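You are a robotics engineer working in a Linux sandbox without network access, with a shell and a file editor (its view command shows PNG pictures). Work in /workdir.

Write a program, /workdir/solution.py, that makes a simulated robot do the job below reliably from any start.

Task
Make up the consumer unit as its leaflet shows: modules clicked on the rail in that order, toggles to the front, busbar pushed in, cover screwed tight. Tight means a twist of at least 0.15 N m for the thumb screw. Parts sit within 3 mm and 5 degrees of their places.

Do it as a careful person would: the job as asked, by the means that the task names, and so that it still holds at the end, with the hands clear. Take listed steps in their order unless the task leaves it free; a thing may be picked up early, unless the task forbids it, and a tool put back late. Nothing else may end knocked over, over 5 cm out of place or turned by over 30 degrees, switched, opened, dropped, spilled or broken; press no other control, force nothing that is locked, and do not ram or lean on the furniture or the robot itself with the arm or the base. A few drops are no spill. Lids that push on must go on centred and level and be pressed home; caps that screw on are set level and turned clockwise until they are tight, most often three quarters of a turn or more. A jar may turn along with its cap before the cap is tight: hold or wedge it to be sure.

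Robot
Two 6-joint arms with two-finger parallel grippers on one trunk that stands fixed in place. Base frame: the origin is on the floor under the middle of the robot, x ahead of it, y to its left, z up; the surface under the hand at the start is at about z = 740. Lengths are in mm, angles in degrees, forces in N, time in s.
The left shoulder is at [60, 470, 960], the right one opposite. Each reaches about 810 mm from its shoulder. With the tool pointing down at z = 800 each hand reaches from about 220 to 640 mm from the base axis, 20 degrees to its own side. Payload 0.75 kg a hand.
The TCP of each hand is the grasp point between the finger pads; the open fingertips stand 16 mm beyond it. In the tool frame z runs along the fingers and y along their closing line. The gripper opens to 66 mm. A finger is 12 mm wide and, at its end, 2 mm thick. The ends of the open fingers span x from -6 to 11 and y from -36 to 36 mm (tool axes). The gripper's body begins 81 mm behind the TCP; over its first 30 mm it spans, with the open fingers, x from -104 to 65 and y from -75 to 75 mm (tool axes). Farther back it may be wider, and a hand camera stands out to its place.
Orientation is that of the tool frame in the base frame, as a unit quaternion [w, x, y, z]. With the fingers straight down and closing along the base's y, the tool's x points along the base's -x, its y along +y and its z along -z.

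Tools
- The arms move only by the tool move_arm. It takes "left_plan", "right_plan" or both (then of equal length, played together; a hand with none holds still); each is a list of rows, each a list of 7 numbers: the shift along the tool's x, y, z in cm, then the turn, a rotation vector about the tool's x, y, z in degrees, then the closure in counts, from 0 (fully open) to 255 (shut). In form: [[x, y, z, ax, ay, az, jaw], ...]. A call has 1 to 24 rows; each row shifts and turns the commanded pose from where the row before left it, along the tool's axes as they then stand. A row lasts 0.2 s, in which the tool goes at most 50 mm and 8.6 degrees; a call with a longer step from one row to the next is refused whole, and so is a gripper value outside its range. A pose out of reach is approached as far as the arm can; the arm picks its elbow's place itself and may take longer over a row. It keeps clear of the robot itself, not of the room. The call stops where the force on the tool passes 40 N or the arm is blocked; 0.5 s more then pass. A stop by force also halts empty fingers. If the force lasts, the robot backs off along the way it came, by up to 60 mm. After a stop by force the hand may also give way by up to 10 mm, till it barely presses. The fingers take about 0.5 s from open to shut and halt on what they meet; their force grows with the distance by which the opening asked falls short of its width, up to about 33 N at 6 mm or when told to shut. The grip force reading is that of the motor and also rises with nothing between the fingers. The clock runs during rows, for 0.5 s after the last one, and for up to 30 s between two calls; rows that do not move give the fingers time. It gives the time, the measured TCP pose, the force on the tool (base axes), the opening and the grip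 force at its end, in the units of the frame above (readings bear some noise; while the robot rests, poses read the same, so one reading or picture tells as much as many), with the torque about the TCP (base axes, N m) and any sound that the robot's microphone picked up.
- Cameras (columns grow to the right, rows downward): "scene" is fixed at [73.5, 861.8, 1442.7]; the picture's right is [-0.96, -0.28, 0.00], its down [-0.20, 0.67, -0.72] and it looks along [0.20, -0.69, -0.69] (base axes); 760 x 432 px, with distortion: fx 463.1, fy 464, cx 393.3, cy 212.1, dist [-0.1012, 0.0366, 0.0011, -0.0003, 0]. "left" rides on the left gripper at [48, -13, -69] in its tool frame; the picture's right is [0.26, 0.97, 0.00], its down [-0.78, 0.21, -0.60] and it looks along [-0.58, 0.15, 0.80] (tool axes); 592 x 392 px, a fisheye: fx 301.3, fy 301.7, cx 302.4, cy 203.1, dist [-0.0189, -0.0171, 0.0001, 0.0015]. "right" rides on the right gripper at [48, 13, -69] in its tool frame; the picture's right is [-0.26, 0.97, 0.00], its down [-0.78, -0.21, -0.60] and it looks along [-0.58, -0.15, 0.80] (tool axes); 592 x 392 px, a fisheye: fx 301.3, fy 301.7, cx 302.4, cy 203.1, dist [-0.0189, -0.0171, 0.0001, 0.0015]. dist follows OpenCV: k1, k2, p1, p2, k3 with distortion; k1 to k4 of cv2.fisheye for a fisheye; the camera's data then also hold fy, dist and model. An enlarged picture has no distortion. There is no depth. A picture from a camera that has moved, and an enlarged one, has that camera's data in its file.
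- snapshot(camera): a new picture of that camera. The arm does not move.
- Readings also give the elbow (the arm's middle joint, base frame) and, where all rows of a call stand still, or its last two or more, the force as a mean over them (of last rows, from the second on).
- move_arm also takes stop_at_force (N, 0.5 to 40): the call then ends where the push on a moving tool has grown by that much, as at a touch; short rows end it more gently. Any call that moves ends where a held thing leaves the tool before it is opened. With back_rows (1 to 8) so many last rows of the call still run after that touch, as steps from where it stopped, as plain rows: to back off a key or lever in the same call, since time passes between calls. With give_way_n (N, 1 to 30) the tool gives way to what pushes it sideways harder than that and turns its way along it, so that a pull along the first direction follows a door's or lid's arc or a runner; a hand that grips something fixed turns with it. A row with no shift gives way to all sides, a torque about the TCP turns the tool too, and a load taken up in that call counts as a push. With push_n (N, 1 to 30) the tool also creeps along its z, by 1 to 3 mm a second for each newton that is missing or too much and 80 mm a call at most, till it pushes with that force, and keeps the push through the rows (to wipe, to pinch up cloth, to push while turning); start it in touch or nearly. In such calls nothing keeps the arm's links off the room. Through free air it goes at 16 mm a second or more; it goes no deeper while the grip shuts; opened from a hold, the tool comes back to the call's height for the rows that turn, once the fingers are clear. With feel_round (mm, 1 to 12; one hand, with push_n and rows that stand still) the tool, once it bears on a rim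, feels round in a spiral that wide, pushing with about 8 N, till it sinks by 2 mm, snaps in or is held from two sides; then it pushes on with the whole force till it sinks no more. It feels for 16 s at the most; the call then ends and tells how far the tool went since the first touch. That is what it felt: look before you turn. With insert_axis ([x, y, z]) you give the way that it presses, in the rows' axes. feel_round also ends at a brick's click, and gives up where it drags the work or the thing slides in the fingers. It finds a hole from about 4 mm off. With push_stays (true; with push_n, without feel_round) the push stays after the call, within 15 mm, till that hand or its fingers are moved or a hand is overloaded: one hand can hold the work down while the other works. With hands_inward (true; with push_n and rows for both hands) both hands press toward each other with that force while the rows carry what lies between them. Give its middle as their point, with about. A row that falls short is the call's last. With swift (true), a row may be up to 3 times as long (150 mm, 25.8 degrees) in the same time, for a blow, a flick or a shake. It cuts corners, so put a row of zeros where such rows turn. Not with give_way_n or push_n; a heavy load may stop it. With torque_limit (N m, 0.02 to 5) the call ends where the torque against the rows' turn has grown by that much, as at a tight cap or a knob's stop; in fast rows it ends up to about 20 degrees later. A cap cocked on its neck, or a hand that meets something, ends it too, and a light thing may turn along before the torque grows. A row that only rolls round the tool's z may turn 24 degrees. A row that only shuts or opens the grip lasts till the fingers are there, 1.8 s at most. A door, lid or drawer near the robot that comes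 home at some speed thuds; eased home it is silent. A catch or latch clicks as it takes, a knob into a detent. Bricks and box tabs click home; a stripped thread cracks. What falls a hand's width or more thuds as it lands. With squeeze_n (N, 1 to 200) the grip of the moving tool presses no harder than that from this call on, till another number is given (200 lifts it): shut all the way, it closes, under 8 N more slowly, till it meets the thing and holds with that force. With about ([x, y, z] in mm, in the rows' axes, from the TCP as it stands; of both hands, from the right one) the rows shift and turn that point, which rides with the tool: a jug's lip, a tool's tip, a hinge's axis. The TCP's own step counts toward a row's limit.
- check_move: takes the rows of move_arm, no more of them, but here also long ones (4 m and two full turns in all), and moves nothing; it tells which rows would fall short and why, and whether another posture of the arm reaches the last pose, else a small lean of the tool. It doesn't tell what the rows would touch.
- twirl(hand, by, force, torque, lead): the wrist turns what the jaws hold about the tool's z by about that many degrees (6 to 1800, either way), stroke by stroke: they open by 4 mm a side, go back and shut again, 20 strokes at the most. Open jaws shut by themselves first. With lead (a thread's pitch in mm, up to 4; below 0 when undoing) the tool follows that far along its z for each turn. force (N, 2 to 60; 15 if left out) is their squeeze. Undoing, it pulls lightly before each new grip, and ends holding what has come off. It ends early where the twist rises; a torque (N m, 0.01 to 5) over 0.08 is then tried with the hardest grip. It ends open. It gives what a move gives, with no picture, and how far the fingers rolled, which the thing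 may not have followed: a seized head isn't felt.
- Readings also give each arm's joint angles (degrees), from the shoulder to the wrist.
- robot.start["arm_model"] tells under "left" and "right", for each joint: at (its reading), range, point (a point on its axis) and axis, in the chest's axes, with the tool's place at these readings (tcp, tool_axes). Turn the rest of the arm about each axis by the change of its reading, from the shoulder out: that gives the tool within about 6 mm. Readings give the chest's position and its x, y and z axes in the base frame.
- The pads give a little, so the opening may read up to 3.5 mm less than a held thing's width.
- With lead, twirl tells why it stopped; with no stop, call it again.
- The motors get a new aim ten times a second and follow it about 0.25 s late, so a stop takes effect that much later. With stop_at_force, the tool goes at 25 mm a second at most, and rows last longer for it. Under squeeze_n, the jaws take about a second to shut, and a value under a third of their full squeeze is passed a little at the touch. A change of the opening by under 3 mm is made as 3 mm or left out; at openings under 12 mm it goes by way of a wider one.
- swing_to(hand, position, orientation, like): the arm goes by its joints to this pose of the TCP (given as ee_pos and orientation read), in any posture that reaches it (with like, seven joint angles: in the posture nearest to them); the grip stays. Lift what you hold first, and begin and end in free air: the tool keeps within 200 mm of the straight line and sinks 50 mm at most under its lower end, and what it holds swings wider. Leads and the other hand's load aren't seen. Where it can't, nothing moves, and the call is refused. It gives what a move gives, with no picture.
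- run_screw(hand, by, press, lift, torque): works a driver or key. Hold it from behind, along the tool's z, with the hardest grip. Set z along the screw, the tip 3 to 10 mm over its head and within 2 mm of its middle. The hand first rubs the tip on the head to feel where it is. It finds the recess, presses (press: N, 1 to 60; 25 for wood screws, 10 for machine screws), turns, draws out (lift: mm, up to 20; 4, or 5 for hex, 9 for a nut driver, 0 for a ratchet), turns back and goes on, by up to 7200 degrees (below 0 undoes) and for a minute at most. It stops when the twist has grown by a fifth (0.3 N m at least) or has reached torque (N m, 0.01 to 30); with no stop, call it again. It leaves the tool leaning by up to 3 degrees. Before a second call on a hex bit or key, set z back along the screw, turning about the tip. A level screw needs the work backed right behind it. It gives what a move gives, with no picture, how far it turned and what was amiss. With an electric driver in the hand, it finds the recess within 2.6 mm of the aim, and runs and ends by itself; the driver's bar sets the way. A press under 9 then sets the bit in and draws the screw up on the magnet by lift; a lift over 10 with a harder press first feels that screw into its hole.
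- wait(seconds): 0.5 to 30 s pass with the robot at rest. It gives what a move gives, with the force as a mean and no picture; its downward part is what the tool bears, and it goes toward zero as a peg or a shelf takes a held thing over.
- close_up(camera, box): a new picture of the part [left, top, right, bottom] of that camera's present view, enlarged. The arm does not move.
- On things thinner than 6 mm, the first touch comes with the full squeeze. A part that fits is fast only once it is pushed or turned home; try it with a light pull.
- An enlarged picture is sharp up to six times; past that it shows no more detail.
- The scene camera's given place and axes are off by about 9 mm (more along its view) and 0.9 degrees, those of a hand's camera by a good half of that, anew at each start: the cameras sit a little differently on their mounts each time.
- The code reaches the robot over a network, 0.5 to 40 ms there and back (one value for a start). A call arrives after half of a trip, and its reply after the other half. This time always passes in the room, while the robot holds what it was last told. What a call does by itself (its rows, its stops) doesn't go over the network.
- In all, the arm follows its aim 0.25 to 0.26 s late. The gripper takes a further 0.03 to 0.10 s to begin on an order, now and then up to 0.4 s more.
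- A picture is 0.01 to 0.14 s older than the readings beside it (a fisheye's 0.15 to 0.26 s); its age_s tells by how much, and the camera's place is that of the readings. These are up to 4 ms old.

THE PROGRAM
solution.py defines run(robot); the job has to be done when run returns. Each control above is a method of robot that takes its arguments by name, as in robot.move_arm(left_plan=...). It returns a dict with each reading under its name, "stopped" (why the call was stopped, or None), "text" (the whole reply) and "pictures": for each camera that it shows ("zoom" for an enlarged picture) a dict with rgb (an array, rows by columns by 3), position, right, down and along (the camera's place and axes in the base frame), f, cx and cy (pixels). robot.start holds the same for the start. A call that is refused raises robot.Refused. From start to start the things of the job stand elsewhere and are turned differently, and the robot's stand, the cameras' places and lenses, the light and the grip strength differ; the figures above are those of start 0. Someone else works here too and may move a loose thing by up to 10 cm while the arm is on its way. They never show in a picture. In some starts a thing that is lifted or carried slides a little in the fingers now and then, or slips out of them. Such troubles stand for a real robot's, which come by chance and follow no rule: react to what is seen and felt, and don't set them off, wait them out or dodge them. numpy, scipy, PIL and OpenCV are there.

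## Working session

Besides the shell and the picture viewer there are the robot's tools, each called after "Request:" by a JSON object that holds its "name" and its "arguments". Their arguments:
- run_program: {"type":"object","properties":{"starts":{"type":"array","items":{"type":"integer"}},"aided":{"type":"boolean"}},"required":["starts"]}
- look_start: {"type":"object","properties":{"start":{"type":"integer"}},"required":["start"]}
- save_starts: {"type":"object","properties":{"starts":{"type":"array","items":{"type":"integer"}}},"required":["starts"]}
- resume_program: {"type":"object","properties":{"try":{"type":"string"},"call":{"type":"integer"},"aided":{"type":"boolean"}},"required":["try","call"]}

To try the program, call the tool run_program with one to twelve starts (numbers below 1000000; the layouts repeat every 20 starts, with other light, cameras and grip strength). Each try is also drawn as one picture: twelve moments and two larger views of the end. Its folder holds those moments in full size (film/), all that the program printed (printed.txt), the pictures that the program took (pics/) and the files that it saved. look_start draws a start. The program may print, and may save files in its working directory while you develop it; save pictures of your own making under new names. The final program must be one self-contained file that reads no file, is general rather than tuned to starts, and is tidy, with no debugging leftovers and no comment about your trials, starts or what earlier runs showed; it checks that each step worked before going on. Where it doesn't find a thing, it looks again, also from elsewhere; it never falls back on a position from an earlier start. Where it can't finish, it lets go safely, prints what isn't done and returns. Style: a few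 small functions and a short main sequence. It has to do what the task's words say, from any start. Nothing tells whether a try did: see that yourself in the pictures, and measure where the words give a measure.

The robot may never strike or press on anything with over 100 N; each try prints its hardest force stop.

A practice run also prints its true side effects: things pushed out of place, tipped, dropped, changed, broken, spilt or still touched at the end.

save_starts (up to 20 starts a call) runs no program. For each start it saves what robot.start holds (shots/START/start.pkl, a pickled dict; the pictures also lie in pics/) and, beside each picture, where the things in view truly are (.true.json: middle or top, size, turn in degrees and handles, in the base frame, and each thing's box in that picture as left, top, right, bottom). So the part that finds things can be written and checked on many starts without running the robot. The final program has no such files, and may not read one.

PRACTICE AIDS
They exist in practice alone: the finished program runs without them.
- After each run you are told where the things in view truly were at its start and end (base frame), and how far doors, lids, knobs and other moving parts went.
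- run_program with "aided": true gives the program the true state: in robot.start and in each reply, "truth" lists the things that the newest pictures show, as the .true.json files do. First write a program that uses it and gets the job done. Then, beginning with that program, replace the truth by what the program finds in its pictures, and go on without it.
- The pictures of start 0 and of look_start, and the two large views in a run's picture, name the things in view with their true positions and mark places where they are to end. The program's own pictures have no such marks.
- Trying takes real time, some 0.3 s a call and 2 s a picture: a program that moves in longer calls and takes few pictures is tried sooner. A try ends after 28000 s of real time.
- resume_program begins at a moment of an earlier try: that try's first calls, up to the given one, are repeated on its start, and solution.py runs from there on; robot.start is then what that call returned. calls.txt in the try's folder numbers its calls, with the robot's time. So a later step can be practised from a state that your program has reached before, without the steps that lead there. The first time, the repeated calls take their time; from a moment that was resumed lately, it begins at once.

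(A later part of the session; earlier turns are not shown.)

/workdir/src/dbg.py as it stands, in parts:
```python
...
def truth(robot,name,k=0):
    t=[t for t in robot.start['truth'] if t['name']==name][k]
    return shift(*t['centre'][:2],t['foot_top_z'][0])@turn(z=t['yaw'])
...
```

```bash
cd /workdir/runs; ls -d 037*; grep -v refind 037_start21/dev.log | grep -v '  held' | head -220 | cut -c1-200
```

```text
037_start21
037_start22
037_start23
037_start26
037_start29
037_start30
037_start31
037_start33
037_start34
037_start38
spot 240 0.96 [366.3  275.19 745.91   0.13  -1.02 -89.59] 1
cal left [ 20. -18. 137.  27.  40.  97.] score 0.96 [-1.69  2.21 -0.66  0.27 -1.42 -0.12] 2
cal left [15. 20. 79. 22. 94. 77.] score 0.93 [ 0.61 -1.61  0.05  0.51  0.06 -0.  ] 3
cal left [ 13.   7. 102.  17.  84. -13.] score 0.95 [ 0.67 -0.21 -0.05  0.04  0.33 -0.01] 4
cal left [ 52. -13. 122. -22.  69. -38.] score 0.94 [ 0.1  -1.33  0.57  0.26 -0.06  0.  ] 5
cal left [ 27.  34.  63.  -1. 109. -53.] score 0.93 [ 1.34  0.13  0.3   0.25 -0.25  0.05] 6
offsets [-0.    0.08 -0.71  0.46  1.88 -0.08] flange [ 0.59 -0.36  0.41 -0.1  -0.13  0.  ] worst 1.0 unit [357.31 272.66 750.35   0.     0.   -90.35]
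STEP 0 find the parts
cal right [ 66.  41.  54.  12.  46. 108.] score 0.89 [  8.08  -2.8  -12.    -2.7   -3.15   2.12] 12
cal right [ 31.  25.  79.  63.  62. 100.] score 0.92 [-13.22  -3.23 -12.17  -1.43   0.71   0.6 ] 13
cal right [45. 47. 52. 49. 72. 18.] score 0.92 [0.76 3.17 4.99 0.44 0.42 0.3 ] 14
cal right [ 55.   6. 110.  60.  36.   8.] score 0.92 [ 0.17 -2.39 -4.5  -0.14  0.18  0.05] 15
cal right [ 60.  31.  64.   8.  62. -42.] score 0.92 [ 3.62 -1.87 -0.1  -0.57  0.07 -0.06] 16
offsets [-1.55 -0.92  0.94  5.05 -0.93 -0.94] flange [ 1.2  -0.37 -1.28  0.04 -0.2  -0.  ] worst 2.6 unit [359.32 275.9  750.35   0.     0.   -89.96]
board [(np.float64(0.7), array([ 0.71, 28.02, -0.3 ])), (np.float64(0.58), array([-59.56,  28.41,  -0.32])), (np.float64(0.6), array([-137.2 ,   29.35,   -0.23])), (np.float64(0.7), array([ 0.6 , 28.0
found unit 0.8 0.94 [357.66 273.34 750.35  -0.     0.   -90.33]
found cover 0.8 0.92 [368.46 558.27 750.35   0.     0.   -90.26]
found red 0.8 0.88 [461.21  83.42 750.35  -0.    -0.   -90.32]
found black 0.8 0.87 [ 335.81 -158.75  768.05  -29.07  -87.74    6.93]
found blue 0.8 0.86 [328.3  -74.98 750.35  -0.    -0.   -89.9 ]
found green 0.8 0.83 [328.1  -24.81 750.35   0.    -0.   -90.3 ]
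found green 0.8 0.83 [460.7   23.96 750.35  -0.    -0.   -90.21]
found yellow 0.8 0.83 [326.59  94.41 750.35   0.    -0.   -90.31]
found yellow 0.8 0.81 [ 462.4  -119.4   750.35   -0.     -0.    -90.25]
found blank 0.8 0.93 [462.54 -74.7  750.35  -0.    -0.   -89.86]
found busbar 0.8 0.95 [512.68 334.47 750.35   0.    -0.   -89.77]
found screw 0.8 0.87 [500.75 144.84 752.35   0.     0.    16.75]
found screw 0.8 0.87 [501.23 198.57 752.35   0.    -0.   -72.06]
found blue 0.72 0.75 [462.51 -24.02 750.35   0.    -0.   -90.41]
CHECKPOINT 1 call 50
STEP 1 click the red module on
TAKE red left [461.21  83.42 750.35  -0.    -0.   -90.32] tool z [ 0. -0. -1.] (44.8, 62, 0, True) t 82.6
  settled [ 0.02  0.41 -0.52  0.27  0.2   0.16]
  grip vs plan [-0.36  0.38 -0.97  0.    0.27  0.12]
 off [ 6.86  2.6  87.23  0.46 -0.81 -0.59]
 off [ 2.44  2.83 28.79  0.16 -0.34  0.03]
 off [ 0.33  2.19 12.13 -0.22  0.12 -0.34]
 bear 3 [-0.5  2.2  2. ] [-1.82  1.25  1.05 -0.49  0.15 -0.05] [1.4, -1.5, 12.3]  131.7
 bear 3 [-1.5 -8.   2. ] [-2.37 -0.16  0.91  0.72 -0.08  0.03] [22.3, -6.1, -8.7]  133.8
 bear 3 [-0.5  0.   2. ] [-2.53 -0.91  0.27 -0.08  0.19  0.  ] [-11.2, 3.5, 4.5]  135.2
 press 8 [-2.54 -1.04 -0.14 -0.19  0.07  0.27] [-0.1, -2.0, 17.9] 
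 press 12 [-2.91 -0.36 -0.73 -0.19  0.21  0.35] [-4.9, 0.6, 18.2] snap
CHECKPOINT 2 call 75
STEP 2 click the black module on
ROOM blue right [328.3  -74.98 750.35  -0.    -0.   -89.9 ] tool z [ 0. -0. -1.] (44.8, 62, 0, True)
  settled [-0.41 -0.72 -1.2  -0.24 -0.01 -0.03]
  grip vs plan [ 0.56  0.04  0.03 -0.09  0.   -0.  ]
 put down [ 200.  -133.     0.7   -0.    -0.   -90. ] 14.566243019968747
 bear 3 [0 0 0] [ 0.65 -0.43  0.83 -0.19  0.07 -0.01] [6.6, 20.1, -1.1]  175.9
TAKE black right [ 335.81 -158.75  768.05  -29.07  -87.74    6.93] tool z [ 0.42 -0.4  -0.82] (44.8, 62, 2, False) t 179.4
  settled [ 0.33  0.4  -0.85 -0.37  0.12 -0.02]
  grip vs plan [-2.7   0.62 -0.34  0.42 -0.02 -0.05]
 put down [ 520. -133.   -9.   -0.   -0.  150.] 24.15385887343148
 bear 3 [0 0 0] [-1.29  0.49  2.54  0.23  0.23 -0.26] [2.1, 5.9, 11.4]  206.3
TAKE black right [ 252.29 -243.1   741.35    0.     -0.     59.47] tool z [ 0.  0. -1.] (44.8, 62, 0.0, False) t 210.5
  settled [ 0.25  1.07  0.28  0.12  0.11 -0.18]
  grip vs plan [-0.09  0.36 -3.15  0.07  0.12 -0.24]
 put down [ 320.  -123.     0.7   -0.    -0.    90. ] 12.09779204981372
 bear 3 [0 0 0] [ 1.47  0.13  2.61 -0.05 -0.38  0.03] [0.1, -3.1, 14.7]  232.2
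TAKE black left [262.62 -45.43 750.35  -0.     0.    -0.27] tool z [-0. -0. -1.] (44.8, 62, 0, True) t 236.2
  settled [0.01 0.46 1.07 0.21 0.01 0.11]
  grip vs plan [0.39 0.43 0.17 0.17 0.09 0.2 ]
 off [ 8.4  -0.78 86.27 -0.38 -1.21 -0.2 ]
 off [ 4.25  2.64 29.24 -0.01 -0.24  0.24]
 off [-0.49  1.31 11.46 -0.28  0.03 -0.02]
 bear 3 [-1.5  2.2  2. ] [-1.15  3.38  4.52  0.17 -0.28 -0.01] [-0.5, -2.5, 18.8]  279.6
 bear 3 [-2.5 -8.   2. ] [-1.56  0.12  2.87  1.   -0.69  0.09] [20.6, -9.1, -5.8]  282.0
 bear 3 [-1.5  0.   2. ] [-1.85 -0.51 -0.06 -0.   -0.2   0.09] [-9.4, 2.9, 2.4]  282.9
 press 8 [-1.9  -0.38 -0.35 -0.09 -0.13  0.18] [-1.9, -2.2, 14.8] 
 press 12 [-1.94 -0.47 -0.55 -0.12 -0.12  0.18] [-2.5, -2.7, 20.4] 
 press 16 [-1.95 -0.47 -1.72 -0.16 -0.1   0.19] [-3.2, -3.1, 23.5] snap
CHECKPOINT 3 call 152
STEP 3 click the blue module on
TAKE blue left [462.51 -24.02 750.35   0.    -0.   -90.41] tool z [-0.   -0.37 -0.93] (44.8, 62, 1, False) t 290.4
  settled [-0.96 -0.94  0.52 -0.17  0.12  0.06]
  grip vs plan [ 0.24  0.58 -1.09  0.16  4.45  0.39]
 put down [-200.    117.      0.71   -0.     -0.    -90.  ] 10.245812076329111
 bear 3 [0 0 0] [-0.24 -1.74 -0.56 -0.47  0.11 -0.03] [1.3, 0.2, 16.7] snap 318.0
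 bear 3 [ 0  0 -3] [-0.25 -1.71 -1.09 -0.41  0.11 -0.03] [6.1, 0.4, 21.7] snap 319.3
TAKE blue left [503.49 474.82 750.35   0.     0.   179.6 ] tool z [-0.  0. -1.] (44.8, 62, 0, True) t 323.9
  settled [ 0.66 -0.33  0.28  0.06 -0.1  -0.32]
  grip vs plan [-1.05  0.42  0.6   0.08  0.47 -0.19]
 off [ 4.14  1.72 89.41  0.89  0.61  0.08]
 off [ 4.79  2.72 28.97  0.11  0.36  0.08]
 off [-0.64  1.67 13.19 -0.   -0.11 -0.21]
 bear 3 [-1.5  2.2  2. ] [-1.28  0.61  0.27 -0.25 -0.12 -0.01] [2.0, -3.2, 6.8]  354.3
 bear 3 [-2.5 -8.   2. ] [-1.29 -0.75  0.59  0.71 -0.57  0.  ] [22.6, -11.4, -9.0]  356.4
 bear 3 [-1.5  0.   2. ] [-1.92 -1.1  -0.24  0.13 -0.13  0.  ] [-10.0, 3.7, 4.1]  357.7
 press 8 [-1.98 -0.92 -0.54  0.05 -0.05 -0.03] [-4.9, -0.5, 15.6] 
 press 12 [-1.71 -1.13 -1.44 -0.1  -0.18 -0.07] [-0.2, -4.0, 19.7] snap
CHECKPOINT 4 call 196
STEP 4 click the yellow module on
TAKE yellow right [ 462.4  -119.4   750.35   -0.     -0.    -90.25] tool z [ 0. -0. -1.] (44.8, 62, 0, True) t 363.9
  settled [-0.27 -0.25 -1.69 -0.07  0.28 -0.03]
  grip vs plan [ 0.61  0.19 -1.98 -0.31  0.66  0.  ]
 put down [ 340.  -123.     0.7   -0.    -0.   -90. ] 10.525270439347848
 bear 3 [0 0 0] [ 1.34 -1.02  1.35 -0.29 -0.09  0.23] [0.3, -0.9, 12.7]  394.8
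TAKE yellow left [261.92 -65.48 750.35   0.     0.   179.96] tool z [-0.  0. -1.] (44.8, 62, 0, True) t 398.8
  settled [ 0.29  0.6  -0.44 -0.12  0.03 -0.16]
  grip vs plan [-0.6   0.49 -0.17 -0.08  0.03  0.03]
 off [ 7.08 -1.02 85.95 -0.25 -0.32 -0.36]
 off [ 4.44  3.02 28.61  0.17 -0.3   0.51]
 off [-0.77  1.71 12.25  0.17 -0.04 -0.13]
 bear 3 [-1.5  2.2  2. ] [-1.6   0.76  0.3  -0.61 -0.12 -0.16] [-0.4, -2.9, 11.1]  434.7
 bear 3 [-2.5 -8.   2. ] [-2.08 -0.68 -0.05  0.69 -0.39 -0.07] [21.8, -11.9, -9.2]  436.8
 bear 3 [-1.5  0.   2. ] [-2.14 -1.06 -0.45  0.06 -0.14 -0.15] [-9.7, 3.3, 2.4]  438.1
 press 8 [-2.22 -0.85 -1.23 -0.18 -0.06 -0.15] [-11.5, 4.8, 15.2] 
 press 12 [-2.14 -0.6  -1.79 -0.15 -0.07 -0.15] [2.3, -5.4, 26.3] snap
CHECKPOINT 5 call 239
STEP 5 click the blue module on
TAKE blue left [252.87  75.21 750.35   0.     0.   179.73] tool z [-0.  0. -1.] (44.8, 62, 0, True) t 445.1
  settled [-0.51  0.12 -0.35 -0.06  0.12  0.1 ]
  grip vs plan [ 0.29  0.38 -2.37  0.18 -0.15  0.27]
 off [ 8.23  0.44 90.89  0.17 -0.51  0.02]
 off [ 4.65  1.9  29.33  0.05 -0.26  0.13]
 off [-0.62  1.65 12.5   0.01  0.13 -0.02]
 bear 3 [-1.5  2.2  2. ] [-1.82  0.84  0.27 -0.24 -0.17 -0.15] [-1.5, -1.9, 8.3]  477.0
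 bear 3 [-2.5 -8.   2. ] [-1.85 -0.15 -0.26  0.41 -0.6  -0.09] [20.0, -13.4, -6.2]  479.1
 bear 3 [-1.5  0.   2. ] [-1.99 -0.57 -0.43 -0.23 -0.21 -0.1 ] [-10.7, 4.6, 3.4]  480.4
 press 8 [-2.26 -0.63 -0.82 -0.25 -0.14 -0.12] [0.2, -2.9, 17.3] 
 press 12 [-2.26 -0.62 -1.84 -0.28 -0.12 -0.11] [-3.1, -2.0, 19.8] snap
CHECKPOINT 6 call 262
STEP 6 click the green module on
TAKE green left [460.7   23.96 750.35  -0.    -0.   -90.21] tool z [-0.   -0.37 -0.93] (44.8, 62, 1, False) t 486.5
  settled [ 0.94 -0.45  0.36 -0.05 -0.41 -0.12]
  grip vs plan [-0.39  0.51 -1.2   0.8   2.09 -0.36]
 put down [-200.    107.      0.71   -0.     -0.    -90.  ] 10.26039743525601
 bear 3 [0 0 0] [-0.71 -2.22  0.12 -0.42  0.11  0.  ] [-6.7, 1.0, 10.9] snap 510.0
TAKE green left [493.26 475.38 750.35   0.     0.   179.93] tool z [-0.  0. -1.] (44.8, 62, 0, True) t 514.0
  settled [-0.24  0.26  0.13 -0.07  0.04 -0.31]
  grip vs plan [ 1.84  0.38 -2.93 -0.11  0.12 -0.33]
 off [ 3.06  1.91 88.03  0.36  0.86 -0.27]
 off [ 5.52  3.41 29.61  0.4   0.44  0.42]
 off [-0.52  1.23 13.26 -0.29 -0.43 -0.08]
 bear 3 [-1.5  2.2  2. ] [-1.7   0.63  0.51 -0.4   0.47  0.05] [-1.5, 0.2, 8.7]  544.2
 bear 3 [-2.5 -8.   2. ] [-1.85 -0.48  0.2   0.61 -0.07 -0.1 ] [20.3, -12.0, -7.3]  546.3
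 bear 3 [-1.5  0.   2. ] [-2.49 -0.64 -0.25  0.19  0.36 -0.1 ] [-9.9, 4.8, 2.1]  547.6
 press 8 [-2.47 -0.61 -0.55  0.16  0.38  0.02] [1.7, -3.9, 15.5] 
 press 12 [-1.32 -0.17 -1.23  0.14  0.01 -0.01] [4.3, -6.9, 20.6] snap
CHECKPOINT 7 call 302
STEP 7 click the yellow module on
TAKE yellow left [326.59  94.41 750.35   0.    -0.   -90.31] tool z [ 0.  0. -1.] (44.8, 62, 0, True) t 554.0
  settled [-0.56 -0.11 -0.78  0.1   0.1  -0.09]
  grip vs plan [-0.06  0.58 -2.01 -0.24  0.63 -0.11]
 off [ 6.22  1.09 90.62  0.   -0.21 -0.05]
 off [ 3.67  3.29 28.84 -0.02 -0.17  0.03]
 off [-0.78  2.88 14.85  0.13 -0.08 -0.02]
 bear 3 [-1.5  2.2  2. ] [-1.87  0.24  0.06 -0.58  0.1  -0.05] [1.9, -2.8, 8.8]  582.7
 bear 3 [-2.5 -8.   2. ] [-2.32 -0.46  0.02  0.64 -0.4   0.03] [22.1, -14.7, -7.5]  584.9
 bear 3 [-1.5  0.   2. ] [-2.68 -0.86 -0.61 -0.01  0.13  0.04] [-8.5, 6.4, 2.7]  586.2
 press 8 [-2.76 -0.97 -0.89 -0.05  0.15  0.04] [0.3, -3.1, 14.3] 
 press 12 [-2.42 -0.8  -1.73 -0.06  0.07 -0.04] [-2.4, -1.0, 16.2] snap
CHECKPOINT 8 call 325
STEP 8 click the green module on
TAKE green left [328.1  -24.81 750.35   0.    -0.   -90.3 ] tool z [ 0.  0. -1.] (44.8, 62, 0, True) t 592.3
  settled [-0.39 -0.34 -0.52  0.11  0.05  0.28]
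  grip vs plan [ 0.92  0.56 -0.62 -0.37  0.46  0.17]
 off [ 5.1   0.82 91.37  0.08 -0.52  0.23]
 off [ 3.75  2.68 30.78  0.07  0.1  -0.04]
 off [-0.56  0.56 11.09 -0.22 -0.35 -0.22]
 bear 3 [-1.5  2.2  2. ] [-1.49  0.89  0.45 -0.3  -0.01  0.17] [0.5, -2.3, 10.3]  623.3
 bear 3 [-2.5 -8.   2. ] [-2.05 -0.34 -0.07  0.48 -0.29  0.02] [20.8, -15.3, -7.8]  625.4
 bear 3 [-1.5  0.   2. ] [-1.92 -0.7  -0.2  -0.07 -0.13  0.2 ] [-6.6, 5.0, 5.4]  626.7
 press 8 [-2.08 -0.62 -0.49 -0.15 -0.06  0.2 ] [-6.6, 2.8, 14.5] 
 press 12 [-2.28 -0.86 -1.19 -0.23  0.01  0.2 ] [-2.0, -2.1, 19.2] snap
CHECKPOINT 9 call 349
STEP 9 click the blank module on
TAKE blank right [462.54 -74.7  750.35  -0.    -0.   -89.86] tool z [ 0. -0. -1.] (44.8, 62, 0, True) t 632.9
  settled [-0.56 -0.89  0.27 -0.19  0.33 -0.02]
  grip vs plan [ 2.48  0.3  -0.69 -0.57  0.61 -0.19]
 put down [ 220.  -123.     0.7   -0.    -0.   -90. ] 10.545678494952778
 bear 3 [0 0 0] [ 0.19 -0.5   2.13 -0.14 -0.22 -0.06] [-0.5, -0.5, 12.2]  662.9
TAKE blank left [262.89  55.63 750.35  -0.     0.   179.68] tool z [-0. -0. -1.] (44.8, 62, 0, True) t 666.5
  settled [-0.27  0.51 -1.25  0.14  0.09  0.09]
  grip vs plan [-0.36 -0.04 -1.67 -0.09 -0.22 -0.04]
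 off [ 9.25 -0.69 91.07  0.22 -0.45 -0.33]
 off [ 4.64  2.   28.59  0.08 -0.2  -0.12]
 off [-0.69  2.7  13.85  0.39 -0.21  0.27]
 bear 3 [-1.5  2.2  2. ] [-1.17  0.62  2.79 -0.27 -0.18  0.1 ] [-2.9, -1.6, 13.4]  708.9
 bear 3 [-2.5 -8.   2. ] [-2.47 -1.85  2.76  0.3  -0.36  0.17] [15.2, -12.2, -2.4] pop 711.0
 bear 3 [-1.5  0.   2. ] [-2.25 -1.41  2.34 -0.13  0.07  0.14] [-11.6, 8.6, 9.7] popsnap 712.3
CHECKPOINT 10 call 390
STEP 10 push the busbar in
TAKE busbar left [512.68 334.47 750.35   0.    -0.   -89.77] tool z [ 0.  0. -1.] (13.5, 42, 0.0, True) t 716.8
  settled [-0.76  0.44  0.69  0.05  0.18 -0.23]
  grip vs plan [0.28 0.08 0.65 0.19 0.43 0.36]
 off [ 0.2   2.1  74.34  0.8  -0.18  0.43]
 off [ 0.4  -0.28 34.44  0.01  0.16  0.34]
 off [-0.39 -0.72 12.19 -0.54  0.21 -0.26]
 bear 2 [0 0 0] [-0.26 -0.12  0.6  -0.16  0.29 -0.15] [0.3, -1.5, 11.1] popsnap 758.0
 off [ 1.21  1.04  1.11 -0.48  0.54 -0.06]
 bar [  1.65 -17.5    1.11  -0.06   0.39  -0.04] tip [ 20.74 -65.82  74.29] [2.0, -1.1, 6.3]
 bar [ 1.18 -0.98 -0.4  -0.1  -1.24 -0.39] tip [ 20.11 -41.49  34.61] [-13.3, 7.7, 3.2]
 bar [ 1.6  -0.3   0.51  0.44 -0.9  -0.13] tip [ 16.56 -40.86  35.94] [-1.2, -10.1, -7.2]
CHECKPOINT 11 call 426
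STEP 11 put the cover on
TAKE cover left [368.46 558.27 750.35   0.     0.   -90.26] tool z [-0.  0. -1.] (11.5, 30, 0, True) t 791.2
  settled [ 0.4  -0.01 -0.69  0.09  0.04 -0.13]
  grip vs plan [-0.42 -1.25 -0.43  1.08 -2.46  0.28]
 off [-5.54  1.43 78.21  0.64  2.32 -0.18]
 off [ 0.01  2.38 52.07 -0.12 -0.07  0.16]
 off [ 0.25 -0.58 31.84 -0.15  0.13 -0.03]
 off [ 0.18  0.   24.14  0.02  0.84  0.05]
 bear 0 [ 0  0 12] [ 1.74  3.8  18.27  0.48 -0.69  0.08] [2.9, 0.3, 11.4] popsnap 836.3
 bear 0 [ 0  0 12] [ 0.49  1.31 14.33  0.25 -0.28  0.05] [-11.4, 1.5, -3.2] popsnap 839.4
 bear 0 [ 0  0 12] [ 0.4   1.05 13.48  0.1  -0.25  0.13] [15.0, -1.3, -8.4] popsnap 841.7
 bear 0 [0 0 6] [ 1.01  1.93  9.05  0.01 -0.31  0.19] [1.9, -1.2, 3.9] popsnap 843.6
 off [ 1.45  1.53  8.84  0.19 -0.03 -0.15]
 bear 2 [ 0  0 -2] [-0.56  0.43  0.48  0.03 -0.2   0.36] [0.1, 0.7, 16.4] popsnap 851.1
 cover [-0.06 -2.7   1.16 -0.55 -0.98  0.47]
CHECKPOINT 12 call 458
STEP 12 stand the right screw
TAKE screw left [501.23 198.57 752.35   0.    -0.   152.94] tool z [ 0.  0. -1.] (22.6, 36, 0.0, True) t 855.0
  settled [ 0.72 -0.59 -0.25 -0.28  0.08  0.18]
  grip vs plan [-1.53 -0.07  0.31  0.16  0.12  0.75]
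 off [ 0.01 -0.15 38.09  0.67  0.7  -0.61]
 off [ 0.43 -0.15 22.88  0.38  0.27 -0.33]
 off [ 0.    0.08 15.08  0.22 -0.33 -0.39]
 settled [-0.37  0.27 10.68 -0.15  0.05  0.38]
 bear 2 [0. 0. 0.] [ 1.49  1.16  0.96 -0.   -0.09  0.31] [2.2, -1.0, 5.5] popsnap 882.1
```

```bash
cd /workdir/runs; for d in 037_start*; do echo == $d; awk '/STEP 9 /,/CHECKPOINT 10/' $d/dev.log | grep -E '^ (bear|press)' | tail -n 9| cut -c1-140; done; grep -h -E "pop|snap" 037_start21/calls.log | cut -c1-260 | tail -4
```

```text
== 037_start21
 bear 3 [0 0 0] [ 0.19 -0.5   2.13 -0.14 -0.22 -0.06] [-0.5, -0.5, 12.2]  662.9
 bear 3 [-1.5  2.2  2. ] [-1.17  0.62  2.79 -0.27 -0.18  0.1 ] [-2.9, -1.6, 13.4]  708.9
 bear 3 [-2.5 -8.   2. ] [-2.47 -1.85  2.76  0.3  -0.36  0.17] [15.2, -12.2, -2.4] pop 711.0
 bear 3 [-1.5  0.   2. ] [-2.25 -1.41  2.34 -0.13  0.07  0.14] [-11.6, 8.6, 9.7] popsnap 712.3
== 037_start22
 press 12 [-1.79 -3.51  3.64 -0.12  0.43 -0.08] [-1.9, -2.7, 19.2] 
 press 16 [-1.74 -3.47  3.54 -0.12  0.44 -0.08] [-6.9, 1.7, 21.7] 
 press 20 [-1.72 -3.44  3.44 -0.12  0.44 -0.08] [-10.3, 7.1, 25.3] 
 press 24 [-1.69 -3.31  3.44 -0.12  0.43 -0.08] [-8.7, 6.4, 32.7] 
 bear 3 [-2.8  2.2  2. ] [-1.28  2.46  4.12  0.18 -0.26  0.32] [-1.2, -2.5, 10.1]  836.2
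 bear 3 [-3.8 -8.   2. ] [-1.89 -0.54  3.61  0.65 -0.7   0.34] [11.7, -14.8, -0.9]  838.5
 bear 3 [-2.8  0.   2. ] [-1.95 -0.17  2.53 -0.04 -0.23  0.28] [-11.7, 11.0, 9.5]  839.9
 press 8 [-1.95 -0.17  2.42 -0.18 -0.03  0.28] [-5.6, 3.0, 14.6] 
 press 12 [-1.08  0.57 -0.66 -0.06 -0.18  0.27] [0.4, -5.7, 16.9] snap
== 037_start23
 bear 3 [0 0 0] [ 1.55 -1.34 -0.29 -0.23 -0.25  0.32] [1.2, 2.2, 12.4]  477.6
 bear 3 [ 0  0 -3] [ 0.63 -0.43 -1.49 -0.39 -0.2   0.1 ] [-6.3, -6.7, 11.5]  478.9
 bear 3 [-1.5  2.2  2. ] [-1.4   1.43  4.18  0.19 -0.11  0.24] [-1.7, -0.6, 14.1]  516.5
 bear 3 [-2.5 -8.   2. ] [-1.6  -2.82  3.06  0.71 -0.35  0.23] [14.1, -11.6, -1.4]  518.6
 bear 3 [-1.5  0.   2. ] [-1.79 -2.06  2.3  -0.06  0.09  0.17] [-10.9, 6.4, 7.8]  520.0
 press 8 [-1.79 -1.96  2.2  -0.15  0.01  0.17] [-3.9, -0.5, 15.0] 
 press 12 [-1.93 -1.91  2.1  -0.16  0.02  0.17] [-4.2, -1.3, 17.7] 
 press 16 [-2.56 -2.22 -1.81 -0.34  0.26  0.16] [1.4, -7.2, 18.5] snap
== 037_start26
 bear 3 [0 0 0] [ 0.8   0.19  0.31 -0.2  -0.22 -0.23] [0.8, 1.0, 13.9]  821.4
 bear 3 [-1.5  2.2  2. ] [-3.02  1.41  3.07 -0.19  0.33  0.34] [-2.7, -0.9, 14.6]  868.1
 bear 3 [-2.5 -8.   2. ] [-2.84 -0.47  3.04  0.4   0.03  0.39] [12.8, -18.9, -2.3] pop 870.3
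 bear 3 [-1.5  0.   2. ] [-2.78 -0.67  2.5  -0.04  0.43  0.2 ] [-12.3, 17.0, 8.2] popsnap 871.2
== 037_start29
 bear 3 [0 0 0] [ 1.24 -1.18  2.41 -0.25 -0.26 -0.08] [-8.6, -15.4, 9.7]  751.9
 bear 3 [-1.5  2.2  2. ] [-1.41  1.44  3.89 -0.19 -0.19  0.11] [3.5, -5.1, 14.5]  799.8
 bear 3 [-2.5 -8.   2. ] [-2.22 -6.03  2.26  0.06 -0.46  0.32] [10.5, -10.1, -2.7]  801.9
 bear 3 [-1.5  0.   2. ] [-1.41 -2.81  1.69 -0.27  0.04  0.32] [-11.4, 7.9, 7.3]  803.9
 press 8 [-1.71 -2.52  1.63 -0.37 -0.06  0.28] [-1.1, -3.0, 15.4] 
 press 12 [-2.08 -2.25 -0.07 -0.46  0.01  0.29] [-0.7, -5.1, 18.5] 
 press 16 [-1.53 -1.58 -2.26 -0.37 -0.06  0.29] [0.0, -5.4, 22.1] snap
== 037_start30
 bear 3 [0 0 0] [ 2.   -0.36  0.19 -0.22 -0.49 -0.09] [-1.4, -4.8, 10.9]  1471.2
 bear 3 [-1.5  2.2  2. ] [-1.55 -0.73  1.95 -0.37  0.18  0.33] [3.8, -8.1, 11.8]  1516.0
 bear 3 [-2.5 -8.   2. ] [-1.83 -2.54  2.42  0.63 -0.28  0.13] [15.5, -22.2, -1.5] pop 1517.9
 bear 3 [-1.5  0.   2. ] [-2.2  -3.65  2.77  0.25  0.17 -0.24] [-12.6, 14.1, 8.2] popsnap 1519.2
== 037_start31
 bear 3 [0 0 0] [ 3.2  -1.37 -1.26 -0.18 -0.39  0.06] [4.4, 6.6, 10.2]  716.8
 bear 3 [ 0  0 -3] [ 2.81 -1.44 -1.55 -0.2  -0.31  0.08] [-2.1, -6.3, 12.7]  718.2
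 bear 3 [-1.5  2.2  2. ] [-1.12  1.56  3.71  0.   -0.22  0.21] [0.8, -5.5, 12.7]  760.8
 bear 3 [-2.5 -8.   2. ] [-3.62 -1.85  2.03  0.63 -0.63  0.09] [14.6, -18.1, -1.7] pop 763.0
 bear 3 [-1.5  0.   2. ] [-2.98 -1.33  1.8   0.19 -0.08  0.16] [-8.7, 10.1, 5.5] popsnap 764.3
== 037_start33
 bear 3 [0 0 0] [ 0.12 -1.1  -0.56 -0.31 -0.28  0.44] [5.8, 9.7, 14.3]  627.6
 bear 3 [ 0  0 -3] [ 0.3  -0.86 -2.14 -0.14 -0.12 -0.1 ] [10.8, 19.9, 2.4]  628.9
 bear 3 [-1.5  2.2  2. ] [-1.5  -0.13  2.65 -0.47  0.08  0.18] [0.5, -3.8, 16.0]  669.9
 bear 3 [-2.5 -8.   2. ] [-2.2  -2.12  1.84  0.37 -0.48  0.17] [15.4, -16.4, -2.1] pop 672.1
 bear 3 [-1.5  0.   2. ] [-2.28 -2.25  1.89  0.03 -0.12  0.17] [-10.0, 6.7, 9.5] popsnap 673.4
== 037_start34
 bear 3 [0 0 0] [ 0.55 -0.41  0.13 -0.05 -0.11 -0.16] [0.6, 3.4, 15.7]  864.4
 bear 3 [-1.5  2.2  2. ] [-2.57  1.43  3.59 -0.13  0.23  0.16] [-0.1, -1.4, 12.4]  909.9
 bear 3 [-2.5 -8.   2. ] [-2.96 -5.97  2.97  0.18 -0.06 -0.26] [11.7, -14.8, -1.7]  912.0
 bear 3 [-1.5  0.   2. ] [-2.38 -1.67  2.12 -0.03  0.1   0.11] [-11.2, 11.4, 8.1]  914.0
 press 8 [-2.45 -1.24  0.37 -0.26  0.35  0.11] [-10.0, 8.6, 12.3] 
 press 12 [-1.47 -0.52 -1.74 -0.16  0.03  0.09] [3.5, -8.6, 21.4] snap
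== 037_start38
322 588.8 move_arm {'left_plan': 4} [374.4, 220.8, 825.3] F [-2.4, -1.0, 16.2] M [-0.16, 0.29, 0.03] w 44.2 23.7 {'heard': 'snap'}
346 629.3 move_arm {'left_plan': 4} [374.1, 202.0, 826.8] F [-2.0, -2.1, 19.2] M [0.18, 0.53, -0.04] w 44.2 23.2 {'heard': 'snap'}
386 711.0 move_arm {'left_plan': 8} [371.5, 186.6, 830.4] F [15.2, -12.2, -2.4] M [0.05, -0.12, 0.0] w 44.0 24.2 {'heard': 'pop'}
387 712.3 move_arm {'left_plan': 4} [373.0, 185.7, 829.6] F [-11.6, 8.6, 9.7] M [-0.14, -0.2, 0.12] w 44.0 24.0 {'heard': 'snap'}
```

```bash
cd /workdir/runs; python3 - <<'E'
import json,glob
for d in sorted(glob.glob('037_start*')):
    L=[json.loads(l) for l in open(d+'/truth.log')]
    last={}
    for n,k,tr in L:
        for t in tr:
            last[(t['name'],t.get('id'))]=t
    print(d,len(L))
    if d.endswith('21'): 
        for t in L[-30][2]: print(t)
E
ls 037_start21 037_start21/film | head -60; cat 037_start21/printed.txt
```

```text
037_start21 128
{'name': 'consumer unit', 'centre': [361.0, 276.0, 779.0], 'size': [250.0, 190.0, 60.0], 'yaw': -90.0, 'tilt': 0, 'foot_top_z': [749.0, 809.0]}
{'name': 'comb busbar', 'centre': [333.0, 256.0, 786.0], 'size': [130.0, 24.0, 14.0], 'yaw': -90.0, 'tilt': 0, 'foot_top_z': [779.0, 793.0]}
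{'name': 'unit cover', 'centre': [363.0, 274.0, 810.0], 'size': [250.0, 190.0, 58.0], 'yaw': -90.0, 'tilt': 1, 'foot_top_z': [778.0, 841.0]}
{'name': 'red main switch', 'centre': [376.0, 357.0, 799.0], 'size': [35.0, 82.0, 73.0], 'yaw': -90.0, 'tilt': 0, 'foot_top_z': [763.0, 836.0]}
{'name': 'black trip switch', 'centre': [376.0, 321.0, 799.0], 'size': [35.0, 82.0, 73.0], 'yaw': -90.0, 'tilt': 0, 'foot_top_z': [763.0, 836.0]}
{'name': 'blue breaker', 'centre': [376.0, 294.0, 799.0], 'size': [17.0, 82.0, 73.0], 'yaw': -90.0, 'tilt': 0, 'foot_top_z': [763.0, 836.0]}
{'name': 'yellow breaker', 'centre': [376.0, 276.0, 799.0], 'size': [17.0, 82.0, 73.0], 'yaw': -90.0, 'tilt': 0, 'foot_top_z': [763.0, 836.0]}
{'name': 'blue breaker', 'centre': [376.0, 258.0, 799.0], 'size': [17.0, 82.0, 73.0], 'yaw': -90.0, 'tilt': 0, 'foot_top_z': [763.0, 836.0]}
{'name': 'green breaker', 'centre': [376.0, 240.0, 799.0], 'size': [17.0, 82.0, 73.0], 'yaw': -90.0, 'tilt': 0, 'foot_top_z': [763.0, 836.0]}
{'name': 'yellow breaker', 'centre': [376.0, 222.0, 799.0], 'size': [17.0, 82.0, 73.0], 'yaw': -90.0, 'tilt': 0, 'foot_top_z': [763.0, 836.0]}
{'name': 'green breaker', 'centre': [375.0, 204.0, 799.0], 'size': [17.0, 82.0, 73.0], 'yaw': -90.0, 'tilt': 0, 'foot_top_z': [763.0, 836.0]}
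{'name': 'blank module', 'centre': [376.0, 186.0, 800.0], 'size': [17.0, 82.0, 64.0], 'yaw': -90.0, 'tilt': 1, 'foot_top_z': [768.0, 832.0]}
{'name': 'thumb screw', 'centre': [505.0, 200.0, 765.0], 'size': [23.0, 23.0, 28.0], 'yaw': -90.0, 'tilt': 0, 'foot_top_z': [751.0, 779.0]}
{'name': 'thumb screw', 'centre': [505.0, 147.0, 765.0], 'size': [23.0, 23.0, 28.0], 'yaw': -90.0, 'tilt': 0, 'foot_top_z': [751.0, 779.0]}
{'name': 'consumer unit kit board', 'centre': [391.0, 275.0, 751.0], 'size': [840.0, 300.0, 23.0], 'yaw': -90.0, 'tilt': 0, 'foot_top_z': [740.0, 763.0]}
{'name': 'consumer unit leaflet', 'centre': [684.0, 271.0, 873.0], 'size': [420.0, 193.0, 265.0], 'yaw': -87.0, 'tilt': 0, 'foot_top_z': [740.0, 1005.0]}
037_start22 212
037_start23 248
037_start26 186
037_start29 204
037_start30 200
037_start31 182
037_start33 181
037_start34 235
037_start38 235
037_start21:
calls.log
calls.txt
ck_1.pkl
ck_10.pkl
ck_11.pkl
ck_12.pkl
ck_13.pkl
ck_14.pkl
ck_15.pkl
ck_16.pkl
ck_17.pkl
ck_2.pkl
ck_3.pkl
ck_4.pkl
ck_5.pkl
ck_6.pkl
ck_7.pkl
ck_8.pkl
ck_9.pkl
dev.log
film
film.png
leaf.jpg
log0.pkl
ov
pics
printed.txt
solution.py
truth.log

037_start21/film:
00_0s.png
01_42s.png
02_83s.png
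03_139s.png
04_215s.png
05_307s.png
06_379s.png
07_534s.png
08_733s.png
09_908s.png
10_1063s.png
11_1240s.png
```

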